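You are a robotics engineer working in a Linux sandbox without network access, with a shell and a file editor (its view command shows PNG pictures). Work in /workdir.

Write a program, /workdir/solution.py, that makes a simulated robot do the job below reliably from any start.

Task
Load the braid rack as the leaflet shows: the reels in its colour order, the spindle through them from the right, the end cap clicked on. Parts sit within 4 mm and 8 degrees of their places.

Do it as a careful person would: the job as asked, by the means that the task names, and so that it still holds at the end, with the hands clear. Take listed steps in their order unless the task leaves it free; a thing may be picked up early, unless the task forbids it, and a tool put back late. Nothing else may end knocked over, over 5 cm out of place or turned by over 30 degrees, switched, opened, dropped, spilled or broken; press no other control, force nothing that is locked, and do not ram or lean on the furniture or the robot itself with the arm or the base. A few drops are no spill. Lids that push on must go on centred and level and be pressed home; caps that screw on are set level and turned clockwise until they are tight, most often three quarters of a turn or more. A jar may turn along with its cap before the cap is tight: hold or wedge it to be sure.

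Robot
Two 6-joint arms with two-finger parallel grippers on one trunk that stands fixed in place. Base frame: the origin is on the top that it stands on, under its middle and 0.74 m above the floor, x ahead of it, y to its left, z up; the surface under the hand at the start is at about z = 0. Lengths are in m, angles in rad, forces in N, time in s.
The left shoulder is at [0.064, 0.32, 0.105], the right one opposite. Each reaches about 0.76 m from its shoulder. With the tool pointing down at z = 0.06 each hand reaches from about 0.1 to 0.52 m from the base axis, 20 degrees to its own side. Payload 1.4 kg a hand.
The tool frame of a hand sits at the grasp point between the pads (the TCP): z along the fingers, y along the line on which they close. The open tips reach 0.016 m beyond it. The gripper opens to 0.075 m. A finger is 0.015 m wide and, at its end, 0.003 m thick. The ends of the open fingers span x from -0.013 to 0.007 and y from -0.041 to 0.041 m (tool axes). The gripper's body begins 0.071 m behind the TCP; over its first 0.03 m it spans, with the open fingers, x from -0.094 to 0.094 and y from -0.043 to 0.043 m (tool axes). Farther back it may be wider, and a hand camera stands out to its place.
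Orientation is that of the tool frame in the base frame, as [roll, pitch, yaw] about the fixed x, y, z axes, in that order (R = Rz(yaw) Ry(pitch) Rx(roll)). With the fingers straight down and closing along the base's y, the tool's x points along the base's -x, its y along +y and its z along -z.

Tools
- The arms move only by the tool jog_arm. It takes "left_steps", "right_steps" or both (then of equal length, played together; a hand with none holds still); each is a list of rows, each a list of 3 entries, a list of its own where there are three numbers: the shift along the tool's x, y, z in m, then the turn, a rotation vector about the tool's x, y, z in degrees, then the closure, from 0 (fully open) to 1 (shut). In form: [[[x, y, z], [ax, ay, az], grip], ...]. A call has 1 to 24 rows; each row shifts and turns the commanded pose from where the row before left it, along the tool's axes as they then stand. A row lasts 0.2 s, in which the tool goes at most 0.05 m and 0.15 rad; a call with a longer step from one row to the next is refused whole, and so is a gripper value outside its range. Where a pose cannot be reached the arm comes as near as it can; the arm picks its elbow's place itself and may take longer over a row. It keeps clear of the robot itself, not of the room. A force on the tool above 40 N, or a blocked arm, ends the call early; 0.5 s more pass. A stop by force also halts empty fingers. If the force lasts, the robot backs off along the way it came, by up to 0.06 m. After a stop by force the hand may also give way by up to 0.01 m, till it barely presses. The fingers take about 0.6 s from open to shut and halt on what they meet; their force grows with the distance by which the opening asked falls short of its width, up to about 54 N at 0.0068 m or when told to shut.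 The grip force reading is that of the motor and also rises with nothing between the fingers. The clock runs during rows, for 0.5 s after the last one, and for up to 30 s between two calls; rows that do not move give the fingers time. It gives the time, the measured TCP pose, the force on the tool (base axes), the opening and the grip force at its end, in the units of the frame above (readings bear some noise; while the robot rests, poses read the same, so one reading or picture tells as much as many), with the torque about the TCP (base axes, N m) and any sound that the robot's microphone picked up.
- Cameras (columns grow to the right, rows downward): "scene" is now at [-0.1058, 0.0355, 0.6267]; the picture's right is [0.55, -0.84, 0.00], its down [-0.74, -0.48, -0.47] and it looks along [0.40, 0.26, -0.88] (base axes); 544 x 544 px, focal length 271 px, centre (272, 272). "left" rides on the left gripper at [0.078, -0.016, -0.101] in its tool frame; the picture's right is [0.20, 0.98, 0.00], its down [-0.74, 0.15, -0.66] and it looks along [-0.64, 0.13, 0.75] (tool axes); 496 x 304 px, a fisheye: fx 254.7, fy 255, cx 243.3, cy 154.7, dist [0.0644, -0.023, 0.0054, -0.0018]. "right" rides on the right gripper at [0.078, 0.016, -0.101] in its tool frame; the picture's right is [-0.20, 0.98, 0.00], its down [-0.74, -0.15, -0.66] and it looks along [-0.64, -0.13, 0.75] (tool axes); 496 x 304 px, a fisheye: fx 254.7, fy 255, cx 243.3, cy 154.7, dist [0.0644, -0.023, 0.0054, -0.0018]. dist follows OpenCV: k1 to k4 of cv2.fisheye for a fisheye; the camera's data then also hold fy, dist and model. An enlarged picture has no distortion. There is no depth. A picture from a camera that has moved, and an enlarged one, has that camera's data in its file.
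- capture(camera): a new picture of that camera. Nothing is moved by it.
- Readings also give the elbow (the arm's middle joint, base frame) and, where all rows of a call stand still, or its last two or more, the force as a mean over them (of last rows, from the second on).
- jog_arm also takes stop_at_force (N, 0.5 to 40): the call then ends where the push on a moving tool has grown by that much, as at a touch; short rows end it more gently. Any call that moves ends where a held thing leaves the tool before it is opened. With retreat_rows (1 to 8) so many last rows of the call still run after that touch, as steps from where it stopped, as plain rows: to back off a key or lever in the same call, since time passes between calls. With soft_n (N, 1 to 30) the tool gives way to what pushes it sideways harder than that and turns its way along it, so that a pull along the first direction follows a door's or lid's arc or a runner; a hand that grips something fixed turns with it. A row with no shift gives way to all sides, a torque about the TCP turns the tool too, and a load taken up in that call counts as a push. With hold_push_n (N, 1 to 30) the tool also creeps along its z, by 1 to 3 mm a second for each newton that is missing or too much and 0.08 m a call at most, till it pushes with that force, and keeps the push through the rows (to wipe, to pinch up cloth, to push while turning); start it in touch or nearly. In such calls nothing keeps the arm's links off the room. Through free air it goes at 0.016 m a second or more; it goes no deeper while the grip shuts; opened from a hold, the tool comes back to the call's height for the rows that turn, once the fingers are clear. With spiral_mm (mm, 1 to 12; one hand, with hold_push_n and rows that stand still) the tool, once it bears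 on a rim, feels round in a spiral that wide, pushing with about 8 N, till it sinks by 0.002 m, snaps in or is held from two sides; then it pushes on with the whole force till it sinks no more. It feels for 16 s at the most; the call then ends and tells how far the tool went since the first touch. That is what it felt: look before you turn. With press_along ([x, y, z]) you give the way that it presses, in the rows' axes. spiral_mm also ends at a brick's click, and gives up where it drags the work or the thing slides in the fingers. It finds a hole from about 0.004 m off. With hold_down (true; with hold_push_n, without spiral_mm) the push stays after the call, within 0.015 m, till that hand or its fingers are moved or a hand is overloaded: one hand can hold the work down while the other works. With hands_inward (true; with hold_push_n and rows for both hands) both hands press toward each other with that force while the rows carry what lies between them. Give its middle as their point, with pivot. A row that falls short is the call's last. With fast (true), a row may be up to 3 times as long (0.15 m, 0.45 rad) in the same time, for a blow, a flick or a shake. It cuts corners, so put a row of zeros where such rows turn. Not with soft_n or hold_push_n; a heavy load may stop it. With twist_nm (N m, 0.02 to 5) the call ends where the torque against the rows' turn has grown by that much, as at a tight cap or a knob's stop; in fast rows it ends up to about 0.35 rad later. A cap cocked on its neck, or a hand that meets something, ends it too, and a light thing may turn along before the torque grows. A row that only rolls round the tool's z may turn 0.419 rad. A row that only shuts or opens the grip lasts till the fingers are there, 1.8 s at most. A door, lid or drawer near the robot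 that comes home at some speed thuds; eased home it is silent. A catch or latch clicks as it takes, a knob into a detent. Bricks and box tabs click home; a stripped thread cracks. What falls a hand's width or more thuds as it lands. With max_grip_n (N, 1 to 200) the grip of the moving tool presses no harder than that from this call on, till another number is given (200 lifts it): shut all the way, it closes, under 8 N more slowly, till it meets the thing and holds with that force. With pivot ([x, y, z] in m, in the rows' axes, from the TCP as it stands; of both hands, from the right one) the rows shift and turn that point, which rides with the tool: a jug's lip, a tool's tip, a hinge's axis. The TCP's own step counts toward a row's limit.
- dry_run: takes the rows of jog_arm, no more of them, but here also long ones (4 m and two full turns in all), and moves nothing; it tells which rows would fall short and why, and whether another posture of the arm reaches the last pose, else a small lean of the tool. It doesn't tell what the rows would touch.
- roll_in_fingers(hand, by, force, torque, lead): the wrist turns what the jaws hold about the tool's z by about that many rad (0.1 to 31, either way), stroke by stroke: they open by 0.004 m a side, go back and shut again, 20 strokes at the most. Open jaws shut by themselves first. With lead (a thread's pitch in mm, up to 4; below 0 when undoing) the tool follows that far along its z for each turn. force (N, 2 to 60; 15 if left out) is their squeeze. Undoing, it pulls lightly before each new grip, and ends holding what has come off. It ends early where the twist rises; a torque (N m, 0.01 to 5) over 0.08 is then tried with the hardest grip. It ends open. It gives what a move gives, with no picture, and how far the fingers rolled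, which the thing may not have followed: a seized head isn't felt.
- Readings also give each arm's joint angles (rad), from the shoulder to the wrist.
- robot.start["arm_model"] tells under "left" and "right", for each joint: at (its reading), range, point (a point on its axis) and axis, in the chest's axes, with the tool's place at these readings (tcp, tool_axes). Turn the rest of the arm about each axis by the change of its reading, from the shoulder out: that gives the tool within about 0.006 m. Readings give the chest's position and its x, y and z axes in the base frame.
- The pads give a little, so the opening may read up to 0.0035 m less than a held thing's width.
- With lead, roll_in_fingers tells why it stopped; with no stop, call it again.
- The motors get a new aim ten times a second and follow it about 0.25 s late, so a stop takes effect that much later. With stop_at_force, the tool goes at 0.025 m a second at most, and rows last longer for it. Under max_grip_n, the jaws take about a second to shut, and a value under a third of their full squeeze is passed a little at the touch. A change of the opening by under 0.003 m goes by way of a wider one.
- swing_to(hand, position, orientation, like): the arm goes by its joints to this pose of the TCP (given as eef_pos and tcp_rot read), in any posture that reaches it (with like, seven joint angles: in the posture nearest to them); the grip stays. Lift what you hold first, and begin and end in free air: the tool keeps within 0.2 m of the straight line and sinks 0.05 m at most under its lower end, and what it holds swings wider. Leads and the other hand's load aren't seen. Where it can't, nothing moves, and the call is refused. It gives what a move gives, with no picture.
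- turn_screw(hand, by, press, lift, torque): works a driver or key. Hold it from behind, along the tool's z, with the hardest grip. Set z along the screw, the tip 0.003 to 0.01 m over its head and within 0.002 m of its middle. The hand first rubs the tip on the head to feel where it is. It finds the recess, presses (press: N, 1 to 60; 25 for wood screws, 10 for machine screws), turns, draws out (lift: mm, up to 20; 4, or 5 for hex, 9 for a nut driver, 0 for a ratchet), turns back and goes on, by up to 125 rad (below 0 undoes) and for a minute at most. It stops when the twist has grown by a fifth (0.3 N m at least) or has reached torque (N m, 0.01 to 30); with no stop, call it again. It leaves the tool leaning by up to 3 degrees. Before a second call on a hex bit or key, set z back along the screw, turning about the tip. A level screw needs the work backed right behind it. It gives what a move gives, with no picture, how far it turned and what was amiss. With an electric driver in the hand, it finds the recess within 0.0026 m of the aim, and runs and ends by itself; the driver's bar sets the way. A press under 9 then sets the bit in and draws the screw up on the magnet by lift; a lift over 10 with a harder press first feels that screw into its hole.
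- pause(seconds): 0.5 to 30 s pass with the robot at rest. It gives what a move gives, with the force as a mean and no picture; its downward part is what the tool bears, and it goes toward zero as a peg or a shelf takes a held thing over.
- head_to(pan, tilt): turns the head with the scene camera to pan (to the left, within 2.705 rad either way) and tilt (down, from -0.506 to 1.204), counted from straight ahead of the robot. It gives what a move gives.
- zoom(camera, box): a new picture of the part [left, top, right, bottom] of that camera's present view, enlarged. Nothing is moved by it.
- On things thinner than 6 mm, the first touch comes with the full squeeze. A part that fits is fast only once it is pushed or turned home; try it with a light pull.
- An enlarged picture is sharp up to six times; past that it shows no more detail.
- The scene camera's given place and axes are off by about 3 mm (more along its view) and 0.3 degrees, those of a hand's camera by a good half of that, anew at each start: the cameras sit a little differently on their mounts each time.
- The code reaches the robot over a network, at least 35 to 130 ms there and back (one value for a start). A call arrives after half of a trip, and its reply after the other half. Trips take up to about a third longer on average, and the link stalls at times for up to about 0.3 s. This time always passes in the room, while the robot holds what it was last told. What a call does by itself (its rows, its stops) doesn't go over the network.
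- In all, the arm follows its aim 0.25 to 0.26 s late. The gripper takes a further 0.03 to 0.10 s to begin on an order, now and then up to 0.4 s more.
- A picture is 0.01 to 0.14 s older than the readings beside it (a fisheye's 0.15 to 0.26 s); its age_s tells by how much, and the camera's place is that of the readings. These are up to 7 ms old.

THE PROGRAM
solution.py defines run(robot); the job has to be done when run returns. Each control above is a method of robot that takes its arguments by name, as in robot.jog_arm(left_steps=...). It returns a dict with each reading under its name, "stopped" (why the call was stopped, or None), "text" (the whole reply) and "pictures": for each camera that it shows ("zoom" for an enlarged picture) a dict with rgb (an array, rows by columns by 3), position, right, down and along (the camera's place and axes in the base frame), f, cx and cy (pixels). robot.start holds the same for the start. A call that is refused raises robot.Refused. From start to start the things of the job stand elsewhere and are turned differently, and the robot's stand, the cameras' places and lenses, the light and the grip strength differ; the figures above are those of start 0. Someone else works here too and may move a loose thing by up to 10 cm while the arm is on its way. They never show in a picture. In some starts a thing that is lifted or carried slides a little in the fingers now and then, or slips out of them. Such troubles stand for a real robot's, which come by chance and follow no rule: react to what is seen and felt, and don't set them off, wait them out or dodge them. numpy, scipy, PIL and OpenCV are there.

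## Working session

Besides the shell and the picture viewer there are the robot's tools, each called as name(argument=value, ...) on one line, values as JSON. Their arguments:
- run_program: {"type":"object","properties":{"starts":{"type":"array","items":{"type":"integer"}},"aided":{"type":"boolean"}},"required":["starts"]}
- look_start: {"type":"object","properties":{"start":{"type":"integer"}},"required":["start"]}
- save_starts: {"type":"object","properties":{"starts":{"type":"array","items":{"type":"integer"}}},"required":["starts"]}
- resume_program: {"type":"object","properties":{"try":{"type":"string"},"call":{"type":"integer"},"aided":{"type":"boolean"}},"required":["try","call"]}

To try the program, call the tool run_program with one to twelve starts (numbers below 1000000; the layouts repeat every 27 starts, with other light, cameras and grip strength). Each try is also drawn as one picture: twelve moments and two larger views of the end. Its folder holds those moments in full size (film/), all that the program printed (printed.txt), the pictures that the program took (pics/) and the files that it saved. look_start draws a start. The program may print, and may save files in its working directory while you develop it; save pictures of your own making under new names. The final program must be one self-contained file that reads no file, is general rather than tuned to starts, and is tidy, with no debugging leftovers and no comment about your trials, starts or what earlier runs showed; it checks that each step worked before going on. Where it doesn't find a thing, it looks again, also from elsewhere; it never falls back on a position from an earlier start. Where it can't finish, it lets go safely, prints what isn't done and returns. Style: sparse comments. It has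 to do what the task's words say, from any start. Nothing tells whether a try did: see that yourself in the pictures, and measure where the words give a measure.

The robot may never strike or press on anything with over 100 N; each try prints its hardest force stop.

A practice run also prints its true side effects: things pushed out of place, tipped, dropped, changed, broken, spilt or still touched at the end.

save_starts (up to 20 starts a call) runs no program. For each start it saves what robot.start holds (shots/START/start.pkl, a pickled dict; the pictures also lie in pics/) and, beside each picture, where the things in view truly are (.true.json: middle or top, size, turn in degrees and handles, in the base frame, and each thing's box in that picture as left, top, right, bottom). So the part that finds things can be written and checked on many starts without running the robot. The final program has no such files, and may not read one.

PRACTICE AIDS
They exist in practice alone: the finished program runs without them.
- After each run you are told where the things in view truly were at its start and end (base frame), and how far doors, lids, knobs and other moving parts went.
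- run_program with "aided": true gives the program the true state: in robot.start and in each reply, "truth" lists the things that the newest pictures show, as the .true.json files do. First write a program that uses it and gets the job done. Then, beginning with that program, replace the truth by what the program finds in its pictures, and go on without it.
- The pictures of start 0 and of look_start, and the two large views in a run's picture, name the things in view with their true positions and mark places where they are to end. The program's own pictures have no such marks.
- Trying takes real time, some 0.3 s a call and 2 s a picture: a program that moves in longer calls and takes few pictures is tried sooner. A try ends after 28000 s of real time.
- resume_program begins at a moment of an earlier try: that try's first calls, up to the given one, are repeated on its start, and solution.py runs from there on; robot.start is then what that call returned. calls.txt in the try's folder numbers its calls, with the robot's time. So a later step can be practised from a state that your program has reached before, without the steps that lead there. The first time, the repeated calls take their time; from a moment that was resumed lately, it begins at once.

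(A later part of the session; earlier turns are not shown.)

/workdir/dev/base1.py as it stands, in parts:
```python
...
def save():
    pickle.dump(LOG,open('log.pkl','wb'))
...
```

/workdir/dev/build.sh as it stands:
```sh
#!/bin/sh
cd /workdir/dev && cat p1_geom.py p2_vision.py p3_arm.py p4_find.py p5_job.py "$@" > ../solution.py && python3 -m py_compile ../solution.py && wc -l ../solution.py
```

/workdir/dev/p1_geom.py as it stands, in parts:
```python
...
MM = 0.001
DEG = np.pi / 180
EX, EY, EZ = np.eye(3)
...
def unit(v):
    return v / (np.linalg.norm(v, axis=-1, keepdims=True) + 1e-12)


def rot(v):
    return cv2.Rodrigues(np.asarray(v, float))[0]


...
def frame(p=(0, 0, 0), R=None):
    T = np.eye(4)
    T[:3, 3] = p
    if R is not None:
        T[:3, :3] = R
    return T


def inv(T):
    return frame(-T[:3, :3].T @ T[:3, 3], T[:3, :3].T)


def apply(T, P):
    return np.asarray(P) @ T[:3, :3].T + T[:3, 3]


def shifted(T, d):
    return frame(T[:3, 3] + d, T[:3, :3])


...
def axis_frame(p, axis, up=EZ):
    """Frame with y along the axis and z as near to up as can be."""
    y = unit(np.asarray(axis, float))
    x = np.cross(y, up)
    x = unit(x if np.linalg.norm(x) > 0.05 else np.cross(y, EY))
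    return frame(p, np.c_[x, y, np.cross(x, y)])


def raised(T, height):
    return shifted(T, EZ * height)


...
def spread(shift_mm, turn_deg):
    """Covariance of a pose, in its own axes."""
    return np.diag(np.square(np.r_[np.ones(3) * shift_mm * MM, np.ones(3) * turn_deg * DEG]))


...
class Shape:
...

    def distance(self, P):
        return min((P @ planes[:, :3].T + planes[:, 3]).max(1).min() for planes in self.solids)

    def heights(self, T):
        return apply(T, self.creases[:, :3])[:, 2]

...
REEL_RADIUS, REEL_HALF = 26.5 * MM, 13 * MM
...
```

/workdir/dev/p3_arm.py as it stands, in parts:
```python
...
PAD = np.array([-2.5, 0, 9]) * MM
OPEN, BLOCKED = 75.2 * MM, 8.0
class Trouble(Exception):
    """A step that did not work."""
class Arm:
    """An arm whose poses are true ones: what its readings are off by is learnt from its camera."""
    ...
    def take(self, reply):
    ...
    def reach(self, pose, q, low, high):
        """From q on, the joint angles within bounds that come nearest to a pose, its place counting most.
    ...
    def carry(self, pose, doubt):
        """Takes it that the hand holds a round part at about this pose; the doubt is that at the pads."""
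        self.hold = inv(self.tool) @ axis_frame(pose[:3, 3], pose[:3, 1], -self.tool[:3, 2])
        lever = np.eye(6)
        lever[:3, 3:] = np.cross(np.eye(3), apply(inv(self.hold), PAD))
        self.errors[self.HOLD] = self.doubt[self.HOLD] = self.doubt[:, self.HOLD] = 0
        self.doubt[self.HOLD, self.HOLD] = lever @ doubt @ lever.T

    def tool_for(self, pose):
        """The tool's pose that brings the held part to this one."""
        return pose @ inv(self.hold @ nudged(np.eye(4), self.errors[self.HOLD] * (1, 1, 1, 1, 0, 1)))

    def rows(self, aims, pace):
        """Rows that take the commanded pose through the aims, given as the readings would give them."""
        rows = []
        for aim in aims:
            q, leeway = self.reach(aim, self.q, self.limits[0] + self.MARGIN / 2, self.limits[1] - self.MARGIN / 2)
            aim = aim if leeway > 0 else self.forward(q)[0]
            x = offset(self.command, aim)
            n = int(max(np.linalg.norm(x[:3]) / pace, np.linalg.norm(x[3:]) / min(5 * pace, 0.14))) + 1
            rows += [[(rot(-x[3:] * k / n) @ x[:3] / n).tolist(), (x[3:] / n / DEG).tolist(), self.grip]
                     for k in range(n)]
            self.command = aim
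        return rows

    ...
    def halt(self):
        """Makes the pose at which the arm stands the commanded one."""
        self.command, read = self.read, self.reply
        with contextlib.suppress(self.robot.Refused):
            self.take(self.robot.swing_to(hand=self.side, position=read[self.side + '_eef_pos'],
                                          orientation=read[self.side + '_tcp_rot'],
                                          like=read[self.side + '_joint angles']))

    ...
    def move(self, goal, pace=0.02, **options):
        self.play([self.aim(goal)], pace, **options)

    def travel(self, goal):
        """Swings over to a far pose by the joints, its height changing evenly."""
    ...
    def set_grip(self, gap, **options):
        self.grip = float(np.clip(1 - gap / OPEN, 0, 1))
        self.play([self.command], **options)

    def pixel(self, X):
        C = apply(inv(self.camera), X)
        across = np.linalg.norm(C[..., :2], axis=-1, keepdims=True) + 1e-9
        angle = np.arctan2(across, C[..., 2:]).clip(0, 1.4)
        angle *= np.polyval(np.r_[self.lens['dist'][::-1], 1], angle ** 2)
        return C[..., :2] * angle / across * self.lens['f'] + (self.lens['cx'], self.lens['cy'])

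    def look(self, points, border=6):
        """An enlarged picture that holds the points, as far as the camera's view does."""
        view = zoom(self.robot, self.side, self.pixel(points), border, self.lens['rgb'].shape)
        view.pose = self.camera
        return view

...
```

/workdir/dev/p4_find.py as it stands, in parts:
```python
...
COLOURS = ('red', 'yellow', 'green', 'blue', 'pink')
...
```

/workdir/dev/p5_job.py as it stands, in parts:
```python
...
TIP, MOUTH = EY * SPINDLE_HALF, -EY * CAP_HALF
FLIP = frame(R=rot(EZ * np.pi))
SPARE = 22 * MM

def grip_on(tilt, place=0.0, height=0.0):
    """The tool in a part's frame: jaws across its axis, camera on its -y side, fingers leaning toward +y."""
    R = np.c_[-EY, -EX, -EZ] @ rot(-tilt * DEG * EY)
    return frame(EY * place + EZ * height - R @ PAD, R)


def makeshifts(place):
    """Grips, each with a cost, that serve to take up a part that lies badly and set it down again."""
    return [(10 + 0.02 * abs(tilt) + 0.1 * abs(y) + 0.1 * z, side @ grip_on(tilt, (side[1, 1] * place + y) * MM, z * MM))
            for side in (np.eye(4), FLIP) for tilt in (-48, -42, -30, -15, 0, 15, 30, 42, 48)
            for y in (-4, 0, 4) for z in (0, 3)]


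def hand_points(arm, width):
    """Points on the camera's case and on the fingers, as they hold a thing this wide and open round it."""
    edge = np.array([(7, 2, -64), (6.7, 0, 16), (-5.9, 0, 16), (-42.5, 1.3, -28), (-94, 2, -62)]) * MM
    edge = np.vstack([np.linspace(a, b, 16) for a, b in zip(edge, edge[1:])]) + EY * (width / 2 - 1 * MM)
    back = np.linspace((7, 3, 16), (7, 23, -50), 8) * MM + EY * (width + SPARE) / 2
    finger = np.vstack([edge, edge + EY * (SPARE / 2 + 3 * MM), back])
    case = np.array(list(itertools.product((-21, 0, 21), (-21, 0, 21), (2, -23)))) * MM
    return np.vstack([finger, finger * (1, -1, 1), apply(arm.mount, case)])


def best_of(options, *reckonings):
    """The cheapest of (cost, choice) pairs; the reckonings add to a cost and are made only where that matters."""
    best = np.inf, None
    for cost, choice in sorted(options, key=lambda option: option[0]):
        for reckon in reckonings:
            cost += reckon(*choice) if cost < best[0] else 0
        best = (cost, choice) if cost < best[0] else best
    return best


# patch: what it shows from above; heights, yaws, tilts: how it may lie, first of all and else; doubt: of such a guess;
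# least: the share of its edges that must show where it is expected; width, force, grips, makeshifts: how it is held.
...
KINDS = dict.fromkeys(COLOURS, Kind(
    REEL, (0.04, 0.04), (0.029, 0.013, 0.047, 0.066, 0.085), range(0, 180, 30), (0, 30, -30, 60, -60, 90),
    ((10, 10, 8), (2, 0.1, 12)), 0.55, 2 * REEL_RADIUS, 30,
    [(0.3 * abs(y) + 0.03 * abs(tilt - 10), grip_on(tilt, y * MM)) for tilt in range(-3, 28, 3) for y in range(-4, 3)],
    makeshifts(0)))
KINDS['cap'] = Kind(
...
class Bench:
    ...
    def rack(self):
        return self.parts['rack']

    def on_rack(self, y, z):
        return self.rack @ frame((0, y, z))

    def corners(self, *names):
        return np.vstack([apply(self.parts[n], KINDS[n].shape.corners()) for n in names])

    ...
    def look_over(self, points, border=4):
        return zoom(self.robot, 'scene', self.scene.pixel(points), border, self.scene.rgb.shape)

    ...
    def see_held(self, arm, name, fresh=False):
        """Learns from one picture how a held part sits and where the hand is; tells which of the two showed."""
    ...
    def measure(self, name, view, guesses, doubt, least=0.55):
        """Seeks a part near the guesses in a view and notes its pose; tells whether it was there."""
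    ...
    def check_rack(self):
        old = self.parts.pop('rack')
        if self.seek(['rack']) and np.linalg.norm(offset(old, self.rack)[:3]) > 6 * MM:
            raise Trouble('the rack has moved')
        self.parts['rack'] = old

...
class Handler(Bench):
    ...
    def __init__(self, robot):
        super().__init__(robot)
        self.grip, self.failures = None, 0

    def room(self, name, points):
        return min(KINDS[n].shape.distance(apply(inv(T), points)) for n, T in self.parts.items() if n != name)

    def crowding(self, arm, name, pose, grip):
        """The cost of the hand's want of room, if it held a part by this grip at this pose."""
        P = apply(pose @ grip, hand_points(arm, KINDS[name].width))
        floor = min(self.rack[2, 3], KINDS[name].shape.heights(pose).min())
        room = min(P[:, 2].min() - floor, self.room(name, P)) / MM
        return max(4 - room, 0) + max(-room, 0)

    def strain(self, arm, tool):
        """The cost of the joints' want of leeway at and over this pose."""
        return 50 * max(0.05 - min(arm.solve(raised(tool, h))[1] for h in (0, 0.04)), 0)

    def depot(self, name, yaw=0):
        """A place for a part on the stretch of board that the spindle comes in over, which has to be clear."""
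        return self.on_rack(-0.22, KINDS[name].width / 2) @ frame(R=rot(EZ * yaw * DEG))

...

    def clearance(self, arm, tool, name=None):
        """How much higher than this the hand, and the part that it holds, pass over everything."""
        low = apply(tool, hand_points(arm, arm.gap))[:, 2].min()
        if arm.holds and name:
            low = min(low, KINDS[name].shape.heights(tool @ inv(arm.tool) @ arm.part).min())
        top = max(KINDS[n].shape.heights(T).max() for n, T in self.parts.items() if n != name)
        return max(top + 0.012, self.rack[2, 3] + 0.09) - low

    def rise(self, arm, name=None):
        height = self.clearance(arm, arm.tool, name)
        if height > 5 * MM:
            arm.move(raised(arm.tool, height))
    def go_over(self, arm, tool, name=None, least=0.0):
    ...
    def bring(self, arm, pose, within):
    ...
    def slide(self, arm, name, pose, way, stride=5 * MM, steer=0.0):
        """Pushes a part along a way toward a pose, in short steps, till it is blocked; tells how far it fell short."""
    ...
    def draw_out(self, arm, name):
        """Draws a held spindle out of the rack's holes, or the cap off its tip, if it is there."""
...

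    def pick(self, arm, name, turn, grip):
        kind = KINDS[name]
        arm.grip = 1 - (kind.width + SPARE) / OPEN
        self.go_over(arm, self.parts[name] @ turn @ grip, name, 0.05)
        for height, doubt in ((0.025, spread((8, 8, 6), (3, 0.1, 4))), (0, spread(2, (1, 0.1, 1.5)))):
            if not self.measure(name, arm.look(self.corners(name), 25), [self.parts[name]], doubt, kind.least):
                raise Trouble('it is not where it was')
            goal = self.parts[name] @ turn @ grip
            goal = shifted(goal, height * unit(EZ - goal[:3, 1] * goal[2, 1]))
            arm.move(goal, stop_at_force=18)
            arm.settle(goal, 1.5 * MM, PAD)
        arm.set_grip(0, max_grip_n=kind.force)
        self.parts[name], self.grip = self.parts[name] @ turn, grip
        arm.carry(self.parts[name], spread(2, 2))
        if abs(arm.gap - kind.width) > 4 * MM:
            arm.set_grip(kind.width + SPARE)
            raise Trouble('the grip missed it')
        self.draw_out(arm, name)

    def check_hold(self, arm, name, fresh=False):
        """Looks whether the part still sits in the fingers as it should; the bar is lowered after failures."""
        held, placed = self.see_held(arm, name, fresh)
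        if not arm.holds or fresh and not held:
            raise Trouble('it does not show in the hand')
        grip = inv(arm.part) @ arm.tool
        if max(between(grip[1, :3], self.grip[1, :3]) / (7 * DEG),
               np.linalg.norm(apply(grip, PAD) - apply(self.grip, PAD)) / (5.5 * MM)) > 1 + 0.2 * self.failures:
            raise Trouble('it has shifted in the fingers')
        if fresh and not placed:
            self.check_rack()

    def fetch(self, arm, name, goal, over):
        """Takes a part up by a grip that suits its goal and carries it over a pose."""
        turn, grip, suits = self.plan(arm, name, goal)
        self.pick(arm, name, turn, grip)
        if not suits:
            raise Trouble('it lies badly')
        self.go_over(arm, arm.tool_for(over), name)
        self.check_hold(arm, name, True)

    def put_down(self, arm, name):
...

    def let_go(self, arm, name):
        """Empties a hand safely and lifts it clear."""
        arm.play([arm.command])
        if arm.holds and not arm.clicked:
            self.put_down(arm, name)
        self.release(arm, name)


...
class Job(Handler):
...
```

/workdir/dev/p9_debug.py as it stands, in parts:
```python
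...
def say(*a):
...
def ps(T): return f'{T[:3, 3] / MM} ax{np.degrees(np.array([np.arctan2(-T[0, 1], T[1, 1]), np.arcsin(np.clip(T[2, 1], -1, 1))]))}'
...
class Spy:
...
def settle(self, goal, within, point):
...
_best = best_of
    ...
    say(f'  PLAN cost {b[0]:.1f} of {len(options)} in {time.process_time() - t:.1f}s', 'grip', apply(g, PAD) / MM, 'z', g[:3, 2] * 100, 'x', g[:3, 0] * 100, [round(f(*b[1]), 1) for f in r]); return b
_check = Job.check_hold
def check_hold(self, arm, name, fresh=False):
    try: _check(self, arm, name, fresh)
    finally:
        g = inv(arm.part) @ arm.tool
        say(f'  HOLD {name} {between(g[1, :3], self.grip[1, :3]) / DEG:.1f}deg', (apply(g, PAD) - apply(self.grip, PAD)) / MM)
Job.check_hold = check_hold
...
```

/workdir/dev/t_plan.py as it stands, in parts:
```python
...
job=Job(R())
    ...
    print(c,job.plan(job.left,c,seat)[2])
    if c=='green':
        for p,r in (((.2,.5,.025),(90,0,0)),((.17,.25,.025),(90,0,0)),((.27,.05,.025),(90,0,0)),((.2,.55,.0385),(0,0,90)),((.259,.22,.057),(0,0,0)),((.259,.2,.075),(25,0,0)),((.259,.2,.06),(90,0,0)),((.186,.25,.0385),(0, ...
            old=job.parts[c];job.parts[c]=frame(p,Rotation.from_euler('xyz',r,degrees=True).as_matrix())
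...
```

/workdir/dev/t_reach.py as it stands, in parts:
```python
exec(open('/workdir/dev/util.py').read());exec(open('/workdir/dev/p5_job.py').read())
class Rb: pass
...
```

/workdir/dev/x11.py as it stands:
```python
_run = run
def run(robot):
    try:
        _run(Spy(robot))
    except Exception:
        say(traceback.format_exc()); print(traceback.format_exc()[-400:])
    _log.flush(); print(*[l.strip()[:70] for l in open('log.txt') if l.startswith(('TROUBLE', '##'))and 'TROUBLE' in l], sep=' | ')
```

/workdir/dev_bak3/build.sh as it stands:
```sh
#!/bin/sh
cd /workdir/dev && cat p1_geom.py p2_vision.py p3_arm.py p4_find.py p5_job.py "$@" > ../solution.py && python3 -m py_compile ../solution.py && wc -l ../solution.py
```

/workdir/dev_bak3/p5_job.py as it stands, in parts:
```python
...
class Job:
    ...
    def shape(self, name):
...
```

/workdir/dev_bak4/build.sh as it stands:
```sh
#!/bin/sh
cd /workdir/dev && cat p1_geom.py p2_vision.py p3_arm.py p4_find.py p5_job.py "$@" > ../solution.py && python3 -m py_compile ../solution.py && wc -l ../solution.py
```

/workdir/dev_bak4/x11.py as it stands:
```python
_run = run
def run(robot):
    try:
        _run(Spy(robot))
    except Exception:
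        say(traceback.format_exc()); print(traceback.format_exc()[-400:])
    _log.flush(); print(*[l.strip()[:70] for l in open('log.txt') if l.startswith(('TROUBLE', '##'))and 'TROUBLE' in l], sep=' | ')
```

View /workdir/m.png

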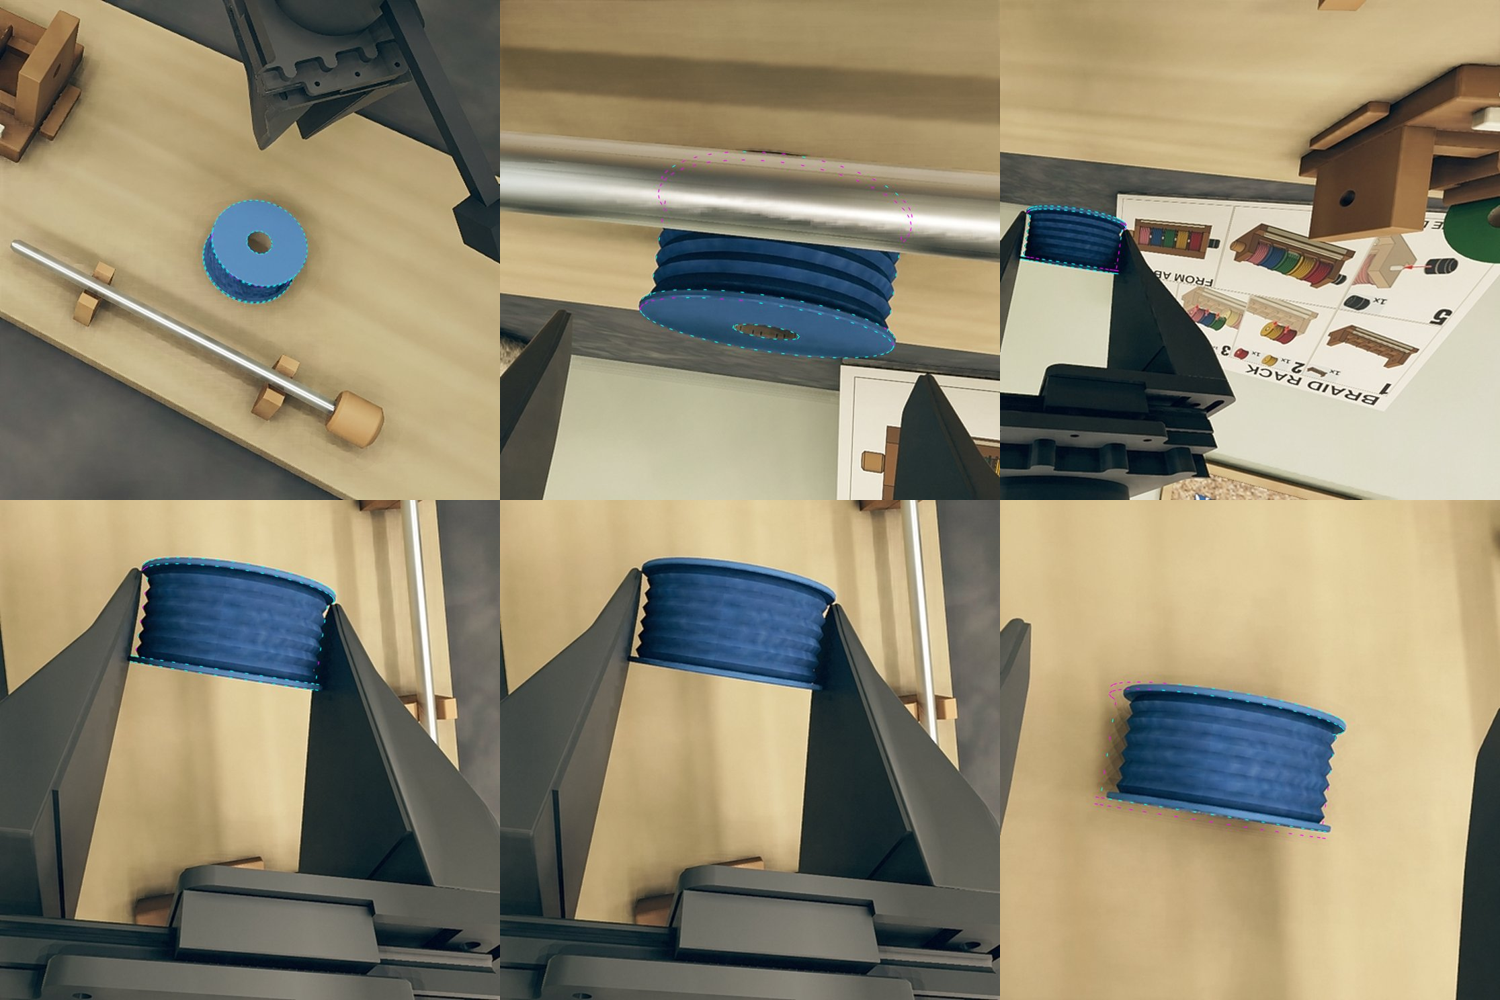

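```bash
cd /workdir; python3 - <<'E'
def rep(a,b):
    global s
    assert s.count(a)==1,(a,s.count(a)); s=s.replace(a,b)
def between(a,b,new):
    global s
    i=s.index(a); j=s.index(b,i); s=s[:i]+new+s[j:]
p='dev/p3_arm.py'; s=open(p).read()
rep("""        rows = []
        for aim in aims:
            q, leeway = self.reach(aim, self.q, self""","""        rows, q = [], self.q
        for aim in aims:
            q, leeway = self.reach(aim, q, self""")
open(p,'w').write(s)

p='dev/p5_job.py'; s=open(p).read()
rep("FLIP = frame(R=rot(EZ * np.pi))\n","FLIP, ACROSS = frame(R=rot(EZ * np.pi)), frame(R=rot(EZ * np.pi / 2))\n")
between("def hand_points(","def best_of(",'''def width_of(name, grip):
    return 2 * REEL_HALF if abs(grip[1, 1]) > 0.7 else KINDS[name].width


def way_in(tool):
    """The side from which the open fingers come to a pose: as near to above as they can."""
    return unit(EZ - tool[:3, 1] * tool[2, 1])


BODY = np.array([(x, y, z) for x in np.linspace(-94, 94, 13) for y in (-43, -14, 14, 43) for z in range(-71, -135, -15)
                 if z == -71 or abs(x) == 94]) * MM
CASE = np.array(list(itertools.product((-21, 0, 21), (-21, 0, 21), (2, -23)))) * MM


def hand_points(arm, width):
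    """Points on the gripper's body, its camera and its fingers, as they hold a thing this wide and open round it."""
    edge = np.array([(7, 2, -64), (6.7, 0, 16), (-5.9, 0, 16), (-42.5, 1.3, -28), (-94, 2, -62)]) * MM
    edge = np.vstack([np.linspace(a, b, 16) for a, b in zip(edge, edge[1:])]) + EY * (width / 2 - 1 * MM)
    back = np.linspace((7, 3, 16), (7, 23, -50), 8) * MM + EY * (width + SPARE) / 2
    finger = np.vstack([edge, edge + EY * (SPARE / 2 + 3 * MM), back])
    return np.vstack([finger, finger * (1, -1, 1), BODY, apply(arm.mount, CASE)])


''')
rep("""    [(0.3 * abs(y) + 0.03 * abs(tilt - 10), grip_on(tilt, y * MM)) for tilt in range(-3, 28, 3) for y in range(-4, 3)],
    makeshifts(0)))""","""    [(0.3 * abs(y) + 0.03 * abs(tilt - 10) + 0.4 * (z + 6), grip_on(tilt, y * MM, z * MM))
     for tilt in range(-3, 28, 3) for y in range(-4, 3) for z in (-6, -3, 0)],
    makeshifts(0) + [(10 + 0.1 * z, ACROSS @ grip_on(0, 0, z * MM)) for z in (6, 14)]))""")
rep("""        self.grip, self.failures = None, 0
""","""        self.goal, self.failures, self.bumps = None, 0, []
""")
between("    def room(self","    def strain(",'''    def room(self, name, points):
        return min(KINDS[n].shape.distance(apply(inv(T), points)) for n, T in self.parts.items() if n != name)

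    def crowding(self, arm, name, pose, grip):
        """The cost of the hand's want of room, if it held a part by this grip at this pose, came there and left."""
        tool = pose @ grip
        P, way = apply(tool, hand_points(arm, width_of(name, grip))), 0.025 * way_in(tool)
        swept = np.vstack([P + shift for shift in (0, way / 2, way, way + 0.018 * EZ, 0.018 * EZ, 0.036 * EZ)])
        floor = min(self.rack[2, 3], KINDS[name].shape.heights(pose).min())
        room = min(P[:, 2].min() - floor, self.room(name, swept)) / MM
        bumps = sum(np.abs(apply(tool - T, [0.04 * EY, -0.04 * EY])).max() < 8 * MM for T in self.bumps)
        return max(4 - room, 0) + 6 * max(1 - room, 0) + 8 * bumps

''')
between("    def depot(","    def clearance(",'''    def depot(self, name, away, yaw=0):
        """A place for a part on the stretch of board that the spindle comes in over, which has to be clear."""
        return self.on_rack(-away, KINDS[name].width / 2) @ frame(R=rot(EZ * yaw * DEG))

    def plan(self, arm, name, goal):
        """How to turn a part's frame and how to grip it there, and whether that grip also suits the goal."""
        kind, pose = KINDS[name], self.parts[name]
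        upright = inv(pose) @ axis_frame(pose[:3, 3], pose[:3, 1])
        turns = [upright @ side @ frame(R=rot(EY * roll * DEG)) for roll in range(0, 360, 15)
                 for side in (np.eye(4), FLIP)[:1 + (name in COLOURS)]]
        grips = [(cost + self.crowding(arm, name, there, grip), grip, there is goal)
                 for some, there in ((kind.grips, goal), (kind.makeshifts, self.depot(name, 1.0))) for cost, grip in some]
        options = [(cost + 6 * abs(tool[2, 1]), (turn, grip, suits)) for cost, grip, suits in grips
                   for turn in turns for tool in [pose @ turn @ grip] if tool[2, 2] < -0.55]
        choice = best_of(options, lambda turn, grip, suits: self.crowding(arm, name, pose @ turn, grip),
                         lambda turn, grip, suits: self.strain(arm, pose @ turn @ grip),
                         lambda turn, grip, suits: self.strain(arm, goal @ grip) if suits else 0, most=35)
        if choice is None:
            raise Trouble('the hand cannot get at it')
        return choice

''')
between("def best_of(","# patch:",'''def best_of(options, *reckonings, most=np.inf):
    """The cheapest choice of (cost, choice) pairs; the reckonings add to a cost and are made only where that matters."""
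    best = None
    for cost, choice in sorted(options, key=lambda option: option[0]):
        for reckon in reckonings:
            cost += reckon(*choice) if cost < most else 0
        if cost < most:
            most, best = cost, choice
    return best


''')
between("    def pick(","    def let_go(",'''    def pick(self, arm, name, turn, grip):
        kind, width, goal = KINDS[name], width_of(name, grip), self.parts[name] @ turn @ grip
        arm.grip = 1 - (width + SPARE) / OPEN
        self.go_over(arm, shifted(goal, 0.025 * way_in(goal)), name, 0.025)
        self.bumps.append(goal)
        for height, doubt in ((0.025, spread((8, 8, 6), (3, 0.1, 4))), (0, spread(2, (1, 0.1, 1.5)))):
            if not self.measure(name, arm.look(self.corners(name), 25), [self.parts[name]], doubt, kind.least):
                raise Trouble('it is not where it was')
            goal = shifted(self.parts[name] @ turn @ grip, height * way_in(goal))
            arm.move(goal, stop_at_force=18)
            arm.settle(goal, 1.5 * MM, PAD)
        arm.set_grip(0, max_grip_n=kind.force)
        self.parts[name] = self.parts[name] @ turn
        arm.carry(self.parts[name], spread(2, 2))
        if abs(arm.gap - width) > 4 * MM:
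            arm.set_grip(width + SPARE)
            raise Trouble('the grip missed it')
        self.bumps.clear()
        self.draw_out(arm, name)

    def check_hold(self, arm, name, fresh=False):
        """Looks whether the part still sits in the fingers so that it can be brought to its goal."""
        held, placed = self.see_held(arm, name, fresh)
        if not arm.holds or fresh and not held:
            raise Trouble('it does not show in the hand')
        grip = inv(arm.part) @ arm.tool
        if self.crowding(arm, name, self.goal, grip) + self.strain(arm, self.goal @ grip) > 10 + 3 * self.failures:
            raise Trouble('it has shifted in the fingers')
        if fresh and not placed:
            self.check_rack()

    def fetch(self, arm, name, goal, over):
        """Takes a part up by a grip that suits its goal and carries it over a pose."""
        turn, grip, suits = self.plan(arm, name, goal)
        self.pick(arm, name, turn, grip)
        if not suits:
            raise Trouble('it lies badly')
        self.goal = goal
        self.go_over(arm, arm.tool_for(over), name)
        self.check_hold(arm, name, True)

    def put_down(self, arm, name):
        """Lays a held part on the board, turned so that it can be gripped well."""
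        self.draw_out(arm, name)
        self.rise(arm, name)
        self.see_held(arm, name, True)
        kind, grip = KINDS[name], inv(arm.part) @ arm.tool
        usual, sides = min(kind.grips, key=lambda g: g[0])[1], (np.eye(4), FLIP)[:1 + (name in COLOURS)]
        pose, = best_of([(abs(yaw) / 100 + away, (self.depot(name, away, yaw),))
                         for yaw in range(-180, 180, 15) for away in (0.22, 0.28)],
                        lambda T: self.crowding(arm, name, T, grip) + self.strain(arm, T @ grip),
                        lambda T: max(15 - self.room(name, apply(T, kind.shape.creases[:, :3])) / MM, 0),
                        lambda T: min(self.crowding(arm, name, T @ side, usual) + self.strain(arm, T @ side @ usual)
                                      for side in sides))
        self.go_over(arm, arm.tool_for(pose), name)
        self.see_held(arm, name)
        self.bumps.append(pose @ grip)
        self.bring(arm, raised(pose, 0.02), 2 * MM)
        if self.slide(arm, name, raised(pose, -6 * MM), -EZ, 3 * MM) > 16 * MM:
            raise Trouble('it does not reach the board')
        self.bumps.clear()
        self.parts[name] = arm.part

''')
open(p,'w').write(s)

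p='dev/p9_debug.py'; s=open(p).read()
between("def best_of(","_check =",'''def best_of(options, *r, **k):
    t = time.process_time(); b = _best(options, *r, **k)
    if b is None: say('  PLAN none', time.process_time() - t); return b
    g = b[1] if len(b) > 1 else b[0]
    say(f'  PLAN base {[c for c, o in options if o is b][0]:.1f} of {len(options)} in {time.process_time() - t:.1f}s', 'grip', apply(g, PAD) / MM, 'z', g[:3, 2] * 100, 'y', g[:3, 1] * 100, [round(float(f(*b)), 1) for f in r]); return b
_pick = Job.pick
def pick(self, arm, name, turn, grip):
    self.grip = grip; t = self.parts[name] @ turn @ grip; say('  PICK', name, ps(self.parts[name]), 'tool z', t[:3, 2] * 100, 'y', t[:3, 1] * 100); return _pick(self, arm, name, turn, grip)
Job.pick = pick
''')
rep("""(apply(g, PAD) - apply(self.grip, PAD)) / MM)""","""(apply(g, PAD) - apply(self.grip, PAD)) / MM, f'cost {self.crowding(arm, name, self.goal, g):.1f} {self.strain(arm, self.goal @ g):.1f}')""")
open(p,'w').write(s)
E
dev/build.sh p9_debug.py x11.py
python3 - <<'E'
s=open('/workdir/dev/t_plan.py').read()
s=s.replace("((.25,.05,.0385),(0,0,0))):","((.25,.05,.0385),(0,0,0))):")
s=s.replace("    if c=='green':","""    if c=='red':
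        for p,r in (((.292,.487,.041),(-22,0,-95)),((.289,.478,.041),(0,0,45)),((.289,.475,.035),(90,0,0)),((.289,.485,.045),(30,0,0)),((.289,.45,.078),(90,0,0))):
            old=job.parts[c];job.parts[c]=frame(p,Rotation.from_euler('xyz',r,degrees=True).as_matrix())
            try: print('   ',p,r,job.plan(job.left,c,seat)[2])
            except Trouble: pass
            job.parts[c]=old
    if c=='green':""")
open('/workdir/dev/t_plan.py','w').write(s)
E
time python3 dev/t_plan.py 2>&1 | sed 's/np.float64//g; s/  */ /g' | cut -c1-150 | tail -n +3 | paste - - | cut -c1-190
```

```text
1503 ../solution.py
 PLAN base 2.4 of 4582 in 0.3s grip [ 0. -3. -6.] z [ 0. 45.4 -89.1] y [-100. 0. 0.] [1.1, 0.0, 0.0]	red True
 PLAN base 12.8 of 4354 in 23.5s grip [0. 0. 6.] z [ 0. 0. -100.] y [ -0. -100. 0.] [0.0, 0.0, 0.0]	 (0.292, 0.487, 0.041) (-22, 0, -95) False
 PLAN base 5.6 of 4582 in 5.3s grip [ 0. -1. 0.] z [ 0. 40.7 -91.4] y [-100. 0. 0.] [2.9, 0.0, 0.0]	 (0.289, 0.478, 0.041) (0, 0, 45) True
 PLAN base 11.4 of 1152 in 15.5s grip [0. 4. 0.] z [ 0. -74.3 -66.9] y [-100. 0. 0.] [12.8, 0.0, 0.0]	 (0.289, 0.475, 0.035) (90, 0, 0) False
 PLAN base 3.8 of 4051 in 0.3s grip [ 0. -3. -6.] z [ 0. 45.4 -89.1] y [-100. 0. 0.] [0.0, 0.0, 0.0]	 (0.289, 0.485, 0.045) (30, 0, 0) True
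 PLAN base 10.8 of 1152 in 0.3s grip [0. 0. 0.] z [ 0. 66.9 -74.3] y [-100. 0. 0.] [0.0, 0.0, 0.0]	 (0.289, 0.45, 0.078) (90, 0, 0) False
 PLAN base 0.4 of 4582 in 0.0s grip [ 0. 0. -6.] z [ 0. 40.7 -91.4] y [-100. 0. 0.] [0.0, 0.0, 0.0]	yellow True
 PLAN base 0.9 of 4582 in 0.5s grip [ 0. -2. -6.] z [ 0. 25.9 -96.6] y [-100. 0. 0.] [0.0, 0.0, 0.0]	green True
 PLAN base 11.0 of 1152 in 1.6s grip [0. 0. 0.] z [ 0. 74.3 -66.9] y [-100. 0. 0.] [0.0, 0.0, 0.0]	 (0.2, 0.5, 0.025) (90, 0, 0) False
 PLAN base 11.3 of 1152 in 8.1s grip [0. 0. 3.] z [ -0. -74.3 -66.9] y [100. -0. 0.] [0.0, 0.0, 0.0]	 (0.17, 0.25, 0.025) (90, 0, 0) False
 PLAN base 11.0 of 1152 in 2.4s grip [0. 0. 0.] z [ 0. 74.3 -66.9] y [-100. 0. 0.] [0.0, 0.0, 0.0]	 (0.27, 0.05, 0.025) (90, 0, 0) False
 PLAN base 0.5 of 4582 in 0.2s grip [ 0. 0. -6.] z [ 0. 35.8 -93.4] y [-100. 0. 0.] [0.0, 0.0, 0.0]	 (0.2, 0.55, 0.0385) (0, 0, 90) True
 PLAN base 0.5 of 4582 in 0.2s grip [ 0. 0. -6.] z [ 0. 35.8 -93.4] y [-100. 0. 0.] [0.0, 0.0, 0.0]	 (0.259, 0.22, 0.057) (0, 0, 0) True
 PLAN base 0.5 of 4222 in 0.1s grip [ 0. 0. -6.] z [ 0. 35.8 -93.4] y [-100. 0. 0.] [0.0, 0.0, 0.0]	 (0.259, 0.2, 0.075) (25, 0, 0) True
 PLAN base 11.7 of 1152 in 14.0s grip [-0. -4. 3.] z [ 0. 74.3 -66.9] y [100. -0. 0.] [11.1, 0.0, 0.0]	 (0.259, 0.2, 0.06) (90, 0, 0) False
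 PLAN base 3.0 of 4582 in 9.8s grip [0. 0. 0.] z [ 0. 20.8 -97.8] y [-100. 0. 0.] [1.3, 0.0, 0.0]	 (0.186, 0.25, 0.0385) (0, 0, 0) True
 PLAN base 0.9 of 4582 in 0.6s grip [ 0. -2. -6.] z [ 0. 25.9 -96.6] y [-100. 0. 0.] [0.0, 0.0, 0.0]	 (0.25, 0.05, 0.0385) (0, 0, 0) True
 PLAN base 1.5 of 4582 in 1.8s grip [ 0. -3. -6.] z [ 0. 20.8 -97.8] y [-100. 0. 0.] [0.0, 0.0, 0.0]	blue True
 PLAN base 3.2 of 4582 in 0.1s grip [ 0. -1. -6.] z [ 0. 5.2 -99.9] y [-100. 0. 0.] [0.0, 0.0, 0.0]	pink True
 PLAN base 0.0 of 674 in 0.0s grip [ 0. -99. 0.] z [ 0. 46.9 -88.3] y [-100. 0. 0.] [0.0, 0.0, 0.0]	spindle True
 PLAN base 1.0 of 674 in 0.1s grip [ 0. -99. 2.] z [ 0. 46.9 -88.3] y [-100. 0. 0.] [0.0, 0.0, 0.0]	 (0.2, 0.025, 0.02) (-2.3, 0, 0) True
 PLAN base 1.0 of 674 in 0.1s grip [ 0. -99. 2.] z [ 0. 46.9 -88.3] y [-100. 0. 0.] [0.0, 0.0, 0.0]	 (0.2, 0.025, 0.02) (-2.3, 0, 35) True
 PLAN base 1.0 of 674 in 0.1s grip [ 0. -99. 2.] z [ 0. 46.9 -88.3] y [-100. 0. 0.] [0.0, 0.0, 0.0]	 (0.2, 0.025, 0.02) (-2.3, 0, -35) True
backstop 0.9599190509520994	 PLAN base 0.0 of 667 in 0.0s grip [0. 2. 3.5] z [ 0. -17.4 -98.5] y [-100. 0. 0.] [0.0, 0.0, 0.0]
cap True	 PLAN none 3.714641874999984
TROUBLE the hand cannot get at it plan	Traceback (most recent call last):
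 File "/workdir/dev/t_plan.py", line 40, in <module>	 job.parts['cap']=frame(p,Rotation.from_euler('xyz',r,degrees=True).as_matrix());print(' ',p,r,job.plan(job.left,'cap',home)[2])
 ~~~~~~~~^^^^^^^^^^^^^^^^^^^^^	 File "<string>", line 1064, in plan
Trouble: the hand cannot get at it	
real	3m7.695s
user	3m5.694s
sys	0m0.356s
```

```bash
cd /workdir; cat > dev/x14.py <<'E'
def run(robot):
    robot = Spy(robot); job = Job(robot); arm = job.left
    ims = []
    for yaw in (0, 90):
        goal = frame((0.3, 0.12, 0.2)) @ frame(R=rot(EZ * yaw * DEG)) @ grip_on(-45 if yaw == 0 else 0)
        arm.travel(raised(arm.tool, 0.05)); arm.travel(goal)
        P = apply(arm.tool, hand_points(arm, 0.053))
        v = job.look_over(P, 15)
        im = cv2.resize((255 * (v.rgb / 255.) ** 0.55).astype(np.uint8), None, fx=1.5, fy=1.5)
        for u in v.pixel(P): cv2.circle(im, tuple((u * 1.5).round().astype(int).tolist()), 2, (255, 0, 255), -1)
        ims.append(im)
    Image.fromarray(np.hstack(ims)).save('hand.png')
E
dev/build.sh p9_debug.py x14.py
```

```text
1508 ../solution.py
```

run_program(starts=[0])

```text
start 0: the program ran to its end; ended at 25 s after 9 calls; force stops 0; side effects: none; picture: runs/031_start0/film.png
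truly, at the start (base frame, m): braid reel middle [0.289, 0.475, 0.041], turned 145.0 degrees; braid reel middle [0.289, 0.64, 0.041], turned 145.0 degrees; braid reel middle [0.289, 0.42, 0.041], turned 145.0 degrees; braid reel middle [0.289, 0.585, 0.041], turned 145.0 degrees; braid reel middle [0.289, 0.53, 0.041], turned 145.0 degrees; steel spindle middle [0.154, 0.025, 0.037], turned -83.0 degrees; end cap middle [0.154, 0.45, 0.033], turned 90.0 degrees; fabric bolt middle [0.414, -0.31, 0.02], turned -89.0 degrees; fabric bolt middle [0.414, 0.81, 0.02], turned -91.0 degrees; braid board middle [0.239, 0.25, 0.02], turned -90.0 degrees; braid rack middle [0.259, 0.25, 0.046], turned -90.0 degrees
truly, at the end (base frame, m): braid reel middle [0.289, 0.475, 0.041], turned 145.0 degrees; braid reel middle [0.289, 0.64, 0.041], turned 145.0 degrees; braid reel middle [0.289, 0.42, 0.041], turned 145.0 degrees; braid reel middle [0.289, 0.585, 0.041], turned 145.0 degrees; braid reel middle [0.289, 0.53, 0.041], turned 145.0 degrees; steel spindle middle [0.154, 0.025, 0.037], turned -83.0 degrees; end cap middle [0.154, 0.45, 0.033], turned 90.0 degrees; fabric bolt middle [0.414, -0.31, 0.02], turned -89.0 degrees; braid rack middle [0.259, 0.25, 0.046], turned -90.0 degrees; braid board middle [0.239, 0.25, 0.02], turned -90.0 degrees; braid leaflet middle [0.516, 0.337, 0.133], turned -75.0 degrees
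```

View /workdir/runs/031_start0/hand.png

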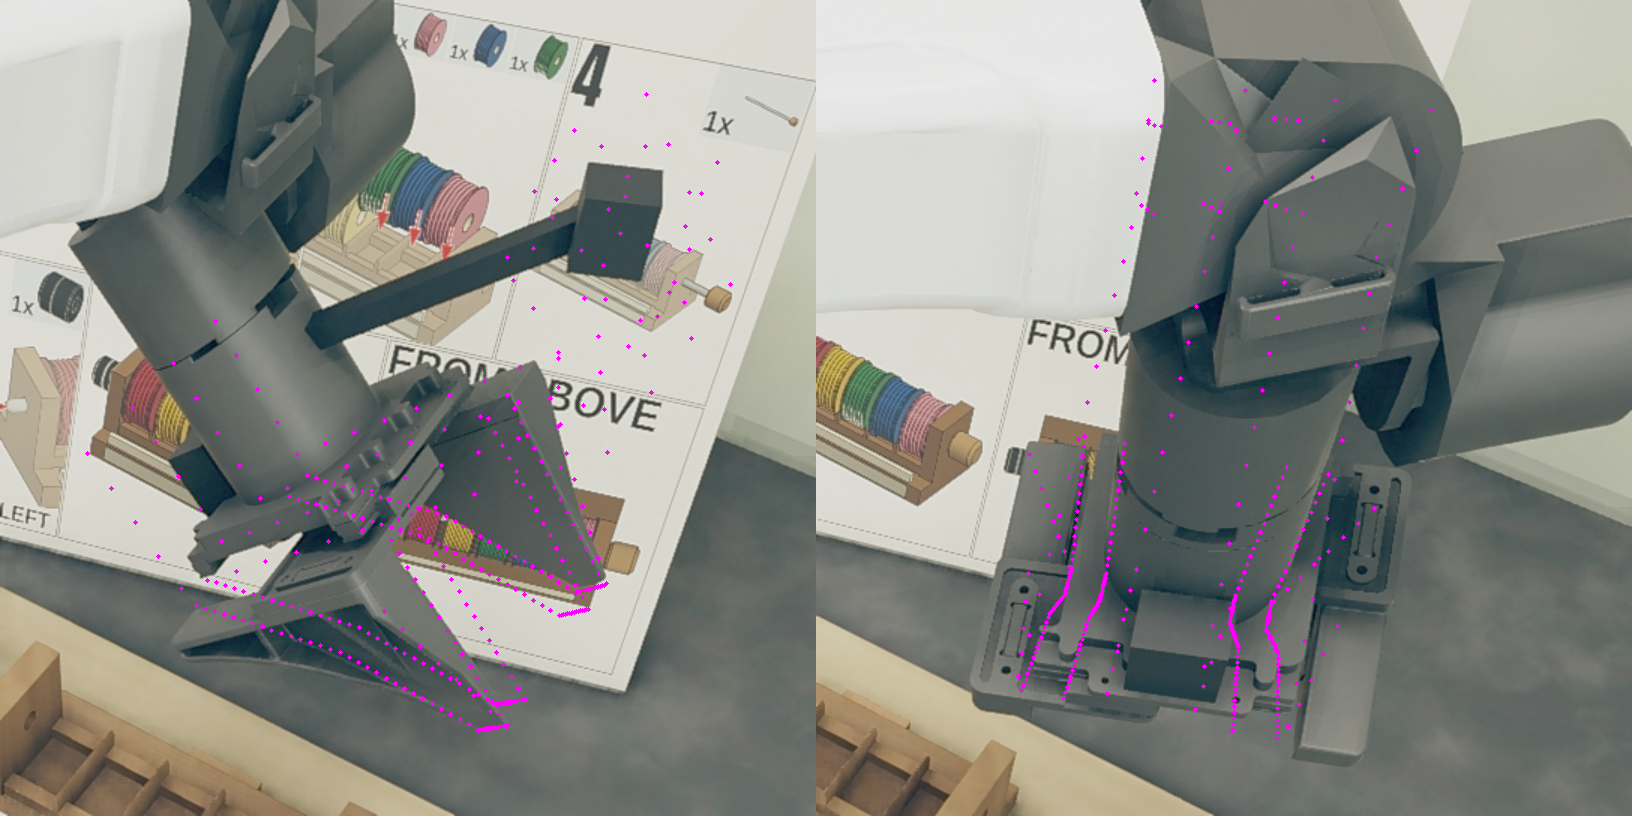

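```bash
cd /workdir; python3 - <<'E'
def rep(a,b):
    global s
    assert s.count(a)==1,(a,s.count(a)); s=s.replace(a,b)
def between(a,b,new):
    global s
    i=s.index(a); j=s.index(b,i); s=s[:i]+new+s[j:]
p='dev/p5_job.py'; s=open(p).read()
between("BODY = np","def best_of(",'''def trace(*corners):
    return np.vstack([np.linspace(a, b, 14) for a, b in zip(corners, corners[1:])]) * MM


FINGER_INSIDE = trace((7, 2, -64), (6.7, 0, 16), (-5.9, 0, 16), (-42.5, 1.3, -28), (-94, 2, -62), (-94, 2, -76))
FINGER_OUTSIDE = trace((7, 23, -50), (6.7, 3, 16), (-5.9, 3, 16), (-42.5, 8, -28), (-94, 24, -62), (-94, 24, -76))
CAMERA_CASE = np.array(list(itertools.product((-21, 0, 21), (-21, 0, 21), (2, -23)))) * MM


def hand_points(arm, width):
    """Points on the camera's case and on the fingers, as they hold a thing this wide and open round it."""
    inside, outside = FINGER_INSIDE + EY * (width / 2 - 1 * MM), FINGER_OUTSIDE + EY * (width + SPARE) / 2
    finger = np.vstack([inside, (inside + outside) / 2, outside])
    return np.vstack([finger, finger * (1, -1, 1), apply(arm.mount, CAMERA_CASE)])


''')
rep("""        return min(KINDS[n].shape.distance(apply(inv(T), points)) for n, T in self.parts.items() if n != name)
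""","""        return min(KINDS[n].shape.distance(apply(inv(T), points)) for n, T in self.parts.items() if n != name)
""")
open(p,'w').write(s)
p='dev/p1_geom.py'; s=open(p).read()
rep("""    def distance(self, P):
        return min((P @ planes[:, :3].T + planes[:, 3]).max(1).min() for planes in self.solids)
""","""    def distance(self, P, most=15 * MM):
        P = P[((P > self.creases[:, :3].min(0) - most) & (P < self.creases[:, :3].max(0) + most)).all(1)]
        return min((P @ planes[:, :3].T + planes[:, 3]).max(1).min(initial=most) for planes in self.solids)
""")
open(p,'w').write(s)
E
dev/build.sh p9_debug.py x11.py
time python3 dev/t_plan.py 2>&1 | sed 's/np.float64//g; s/  */ /g; s/PLAN base//; s/of [0-9]* in//; s/ y \[[^]]*\]//' | cut -c1-150 | tail -n +3 | grep -v backstop| paste - - | cut -c1-190
```

```text
1506 ../solution.py
  2.4  0.2s grip [ 0. -3. -6.] z [ 0. 45.4 -89.1] [0.8, 0.0, 0.0]	red True
  12.8  6.7s grip [0. 0. 6.] z [ 0. 0. -100.] [0.0, 0.0, 0.0]	 (0.292, 0.487, 0.041) (-22, 0, -95) False
  10.6  2.7s grip [0. 0. 6.] z [ 0. 0. -100.] [0.0, 0.0, 0.0]	 (0.289, 0.478, 0.041) (0, 0, 45) False
  11.4  5.1s grip [0. 4. 0.] z [ 0. -74.3 -66.9] [1.5, 0.0, 0.0]	 (0.289, 0.475, 0.035) (90, 0, 0) False
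  3.7  0.4s grip [ 0. -3. -6.] z [ 0. 45.4 -89.1] [0.0, 0.0, 0.0]	 (0.289, 0.485, 0.045) (30, 0, 0) True
  10.8  0.1s grip [0. 0. 0.] z [ 0. -66.9 -74.3] [0.0, 0.0, 0.0]	 (0.289, 0.45, 0.078) (90, 0, 0) False
  0.4  0.0s grip [ 0. 0. -6.] z [ 0. 35.8 -93.4] [0.0, 0.0, 0.0]	yellow True
  0.4  0.0s grip [ 0. 0. -6.] z [ 0. 35.8 -93.4] [0.0, 0.0, 0.0]	green True
  11.0  0.5s grip [0. 0. 0.] z [ 0. 74.3 -66.9] [0.0, 0.0, 0.0]	 (0.2, 0.5, 0.025) (90, 0, 0) False
  11.3  5.1s grip [0. 0. 3.] z [ -0. -74.3 -66.9] [0.0, 0.0, 0.0]	 (0.17, 0.25, 0.025) (90, 0, 0) False
  11.2  2.2s grip [0. 4. 0.] z [ 0. -66.9 -74.3] [0.0, 0.0, 0.0]	 (0.27, 0.05, 0.025) (90, 0, 0) False
  0.4  0.1s grip [ 0. 0. -6.] z [ 0. 35.8 -93.4] [0.0, 0.0, 0.0]	 (0.2, 0.55, 0.0385) (0, 0, 90) True
  0.4  0.1s grip [ 0. 0. -6.] z [ 0. 35.8 -93.4] [0.0, 0.0, 0.0]	 (0.259, 0.22, 0.057) (0, 0, 0) True
  0.4  0.1s grip [ 0. 0. -6.] z [ 0. 35.8 -93.4] [0.0, 0.0, 0.0]	 (0.259, 0.2, 0.075) (25, 0, 0) True
  11.1  0.8s grip [0. 0. 3.] z [ 0. -66.9 -74.3] [0.0, 0.0, 0.0]	 (0.259, 0.2, 0.06) (90, 0, 0) False
  4.9  6.5s grip [ 0. -2. 0.] z [ 0. 10.5 -99.5] [0.6, 0.0, 0.0]	 (0.186, 0.25, 0.0385) (0, 0, 0) True
  0.4  0.1s grip [ 0. 0. -6.] z [ 0. 35.8 -93.4] [0.0, 0.0, 0.0]	 (0.25, 0.05, 0.0385) (0, 0, 0) True
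  1.5  1.1s grip [ 0. -3. -6.] z [ 0. 20.8 -97.8] [0.0, 0.0, 0.0]	blue True
  3.0  0.1s grip [ 0. 0. -6.] z [ 0. 5.2 -99.9] [0.0, 0.0, 0.0]	pink True
  0.0  0.0s grip [ 0. -99. 0.] z [ 0. 46.9 -88.3] [0.0, 0.0, 0.0]	spindle True
  1.0  0.0s grip [ 0. -99. 2.] z [ 0. 46.9 -88.3] [0.0, 0.0, 0.0]	 (0.2, 0.025, 0.02) (-2.3, 0, 0) True
  1.0  0.0s grip [ 0. -99. 2.] z [ 0. 46.9 -88.3] [0.0, 0.0, 0.0]	 (0.2, 0.025, 0.02) (-2.3, 0, 35) True
  1.0  0.0s grip [ 0. -99. 2.] z [ 0. 46.9 -88.3] [0.0, 0.0, 0.0]	 (0.2, 0.025, 0.02) (-2.3, 0, -35) True
  0.0  0.0s grip [0. 2. 3.5] z [ 0. -17.4 -98.5] [0.0, 0.0, 0.0]	cap True
  11.5  0.7s grip [0. 4. 3.] z [ 0. -66.9 -74.3] [0.0, 0.0, 0.0]	 (0.2, 0.45, 0.024) (90, 0, 0) False
  11.5  1.2s grip [-0. -4. 3.] z [ 0. 66.9 -74.3] [0.0, 0.0, 0.0]	 (0.2, 0.45, 0.024) (-90, 0, 0) False
  1.6  0.1s grip [0. 2. 3.5] z [ 0. -17.4 -98.5] [2.6, 0.3, 0.0]	 (0.2, 0.45, 0.024) (0, 0, 180) True
  0.0  0.0s grip [0. 2. 3.5] z [ 0. -17.4 -98.5] [0.0, 1.8, 0.0]	 (0.2, 0.45, 0.024) (0, 0, 90) True
  0.0  0.0s grip [0. 2. 3.5] z [ 0. -17.4 -98.5] [0.0, 0.0, 0.0]	 (0.2, 0.45, 0.024) (0, 0, -90) True
real	1m13.156s
user	1m13.070s
sys	0m0.190s
```

```bash
cd /workdir; cat > dev/x15.py <<'E'
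# deliberate drops (development only)
WHICH = ['red', 'yellow', 'green', 'blue', 'pink', 'spindle', 'cap']
_st = dict(left=None, done=set(), rng=None)
_pick2 = Job.pick
def pick(self, arm, name, turn, grip):
    _pick2(self, arm, name, turn, grip)
    if _st['rng'] is None: _st['rng'] = np.random.default_rng(int(self.robot.start['pictures']['scene']['rgb'].astype(int).sum()) + SEED)
    if name in WHICH and name not in _st['done']:
        _st['done'].add(name); _st['left'] = int(_st['rng'].choice([1, 2, 2, 2, 3, 4])); _st['arm'] = arm
Job.pick = pick
_play2 = Arm.play
def play(self, aims, *a, **k):
    if _st['left'] is not None and self is _st['arm']:
        _st['left'] -= 1
        if _st['left'] == 0:
            _st['left'] = None
            aims = aims[:int(_st['rng'].integers(1, len(aims) + 1))]
            rows = self.rows(aims, 0.03)[-24:]
            g = 1 - (self.gap + 10 * MM) / OPEN
            rows = rows[-20:] if len(rows) > 20 else rows
            for r in rows[-2:]: r[2] = g
            z = [[0, 0, 0], [0, 0, 0]]
            self.take(self.robot.jog_arm(**{self.side + '_steps': rows + [z + [g]] * 2}))
            self.take(self.robot.jog_arm(**{self.side + '_steps': [z + [1]]}))
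            self.halt(); say('DROPPED at', self.tool[:3, 3] / MM)
            raise Trouble('dropped on purpose')
    return _play2(self, aims, *a, **k)
Arm.play = play
SEED = 0
E
dev/build.sh p9_debug.py x15.py x11.py
```

```text
1535 ../solution.py
```

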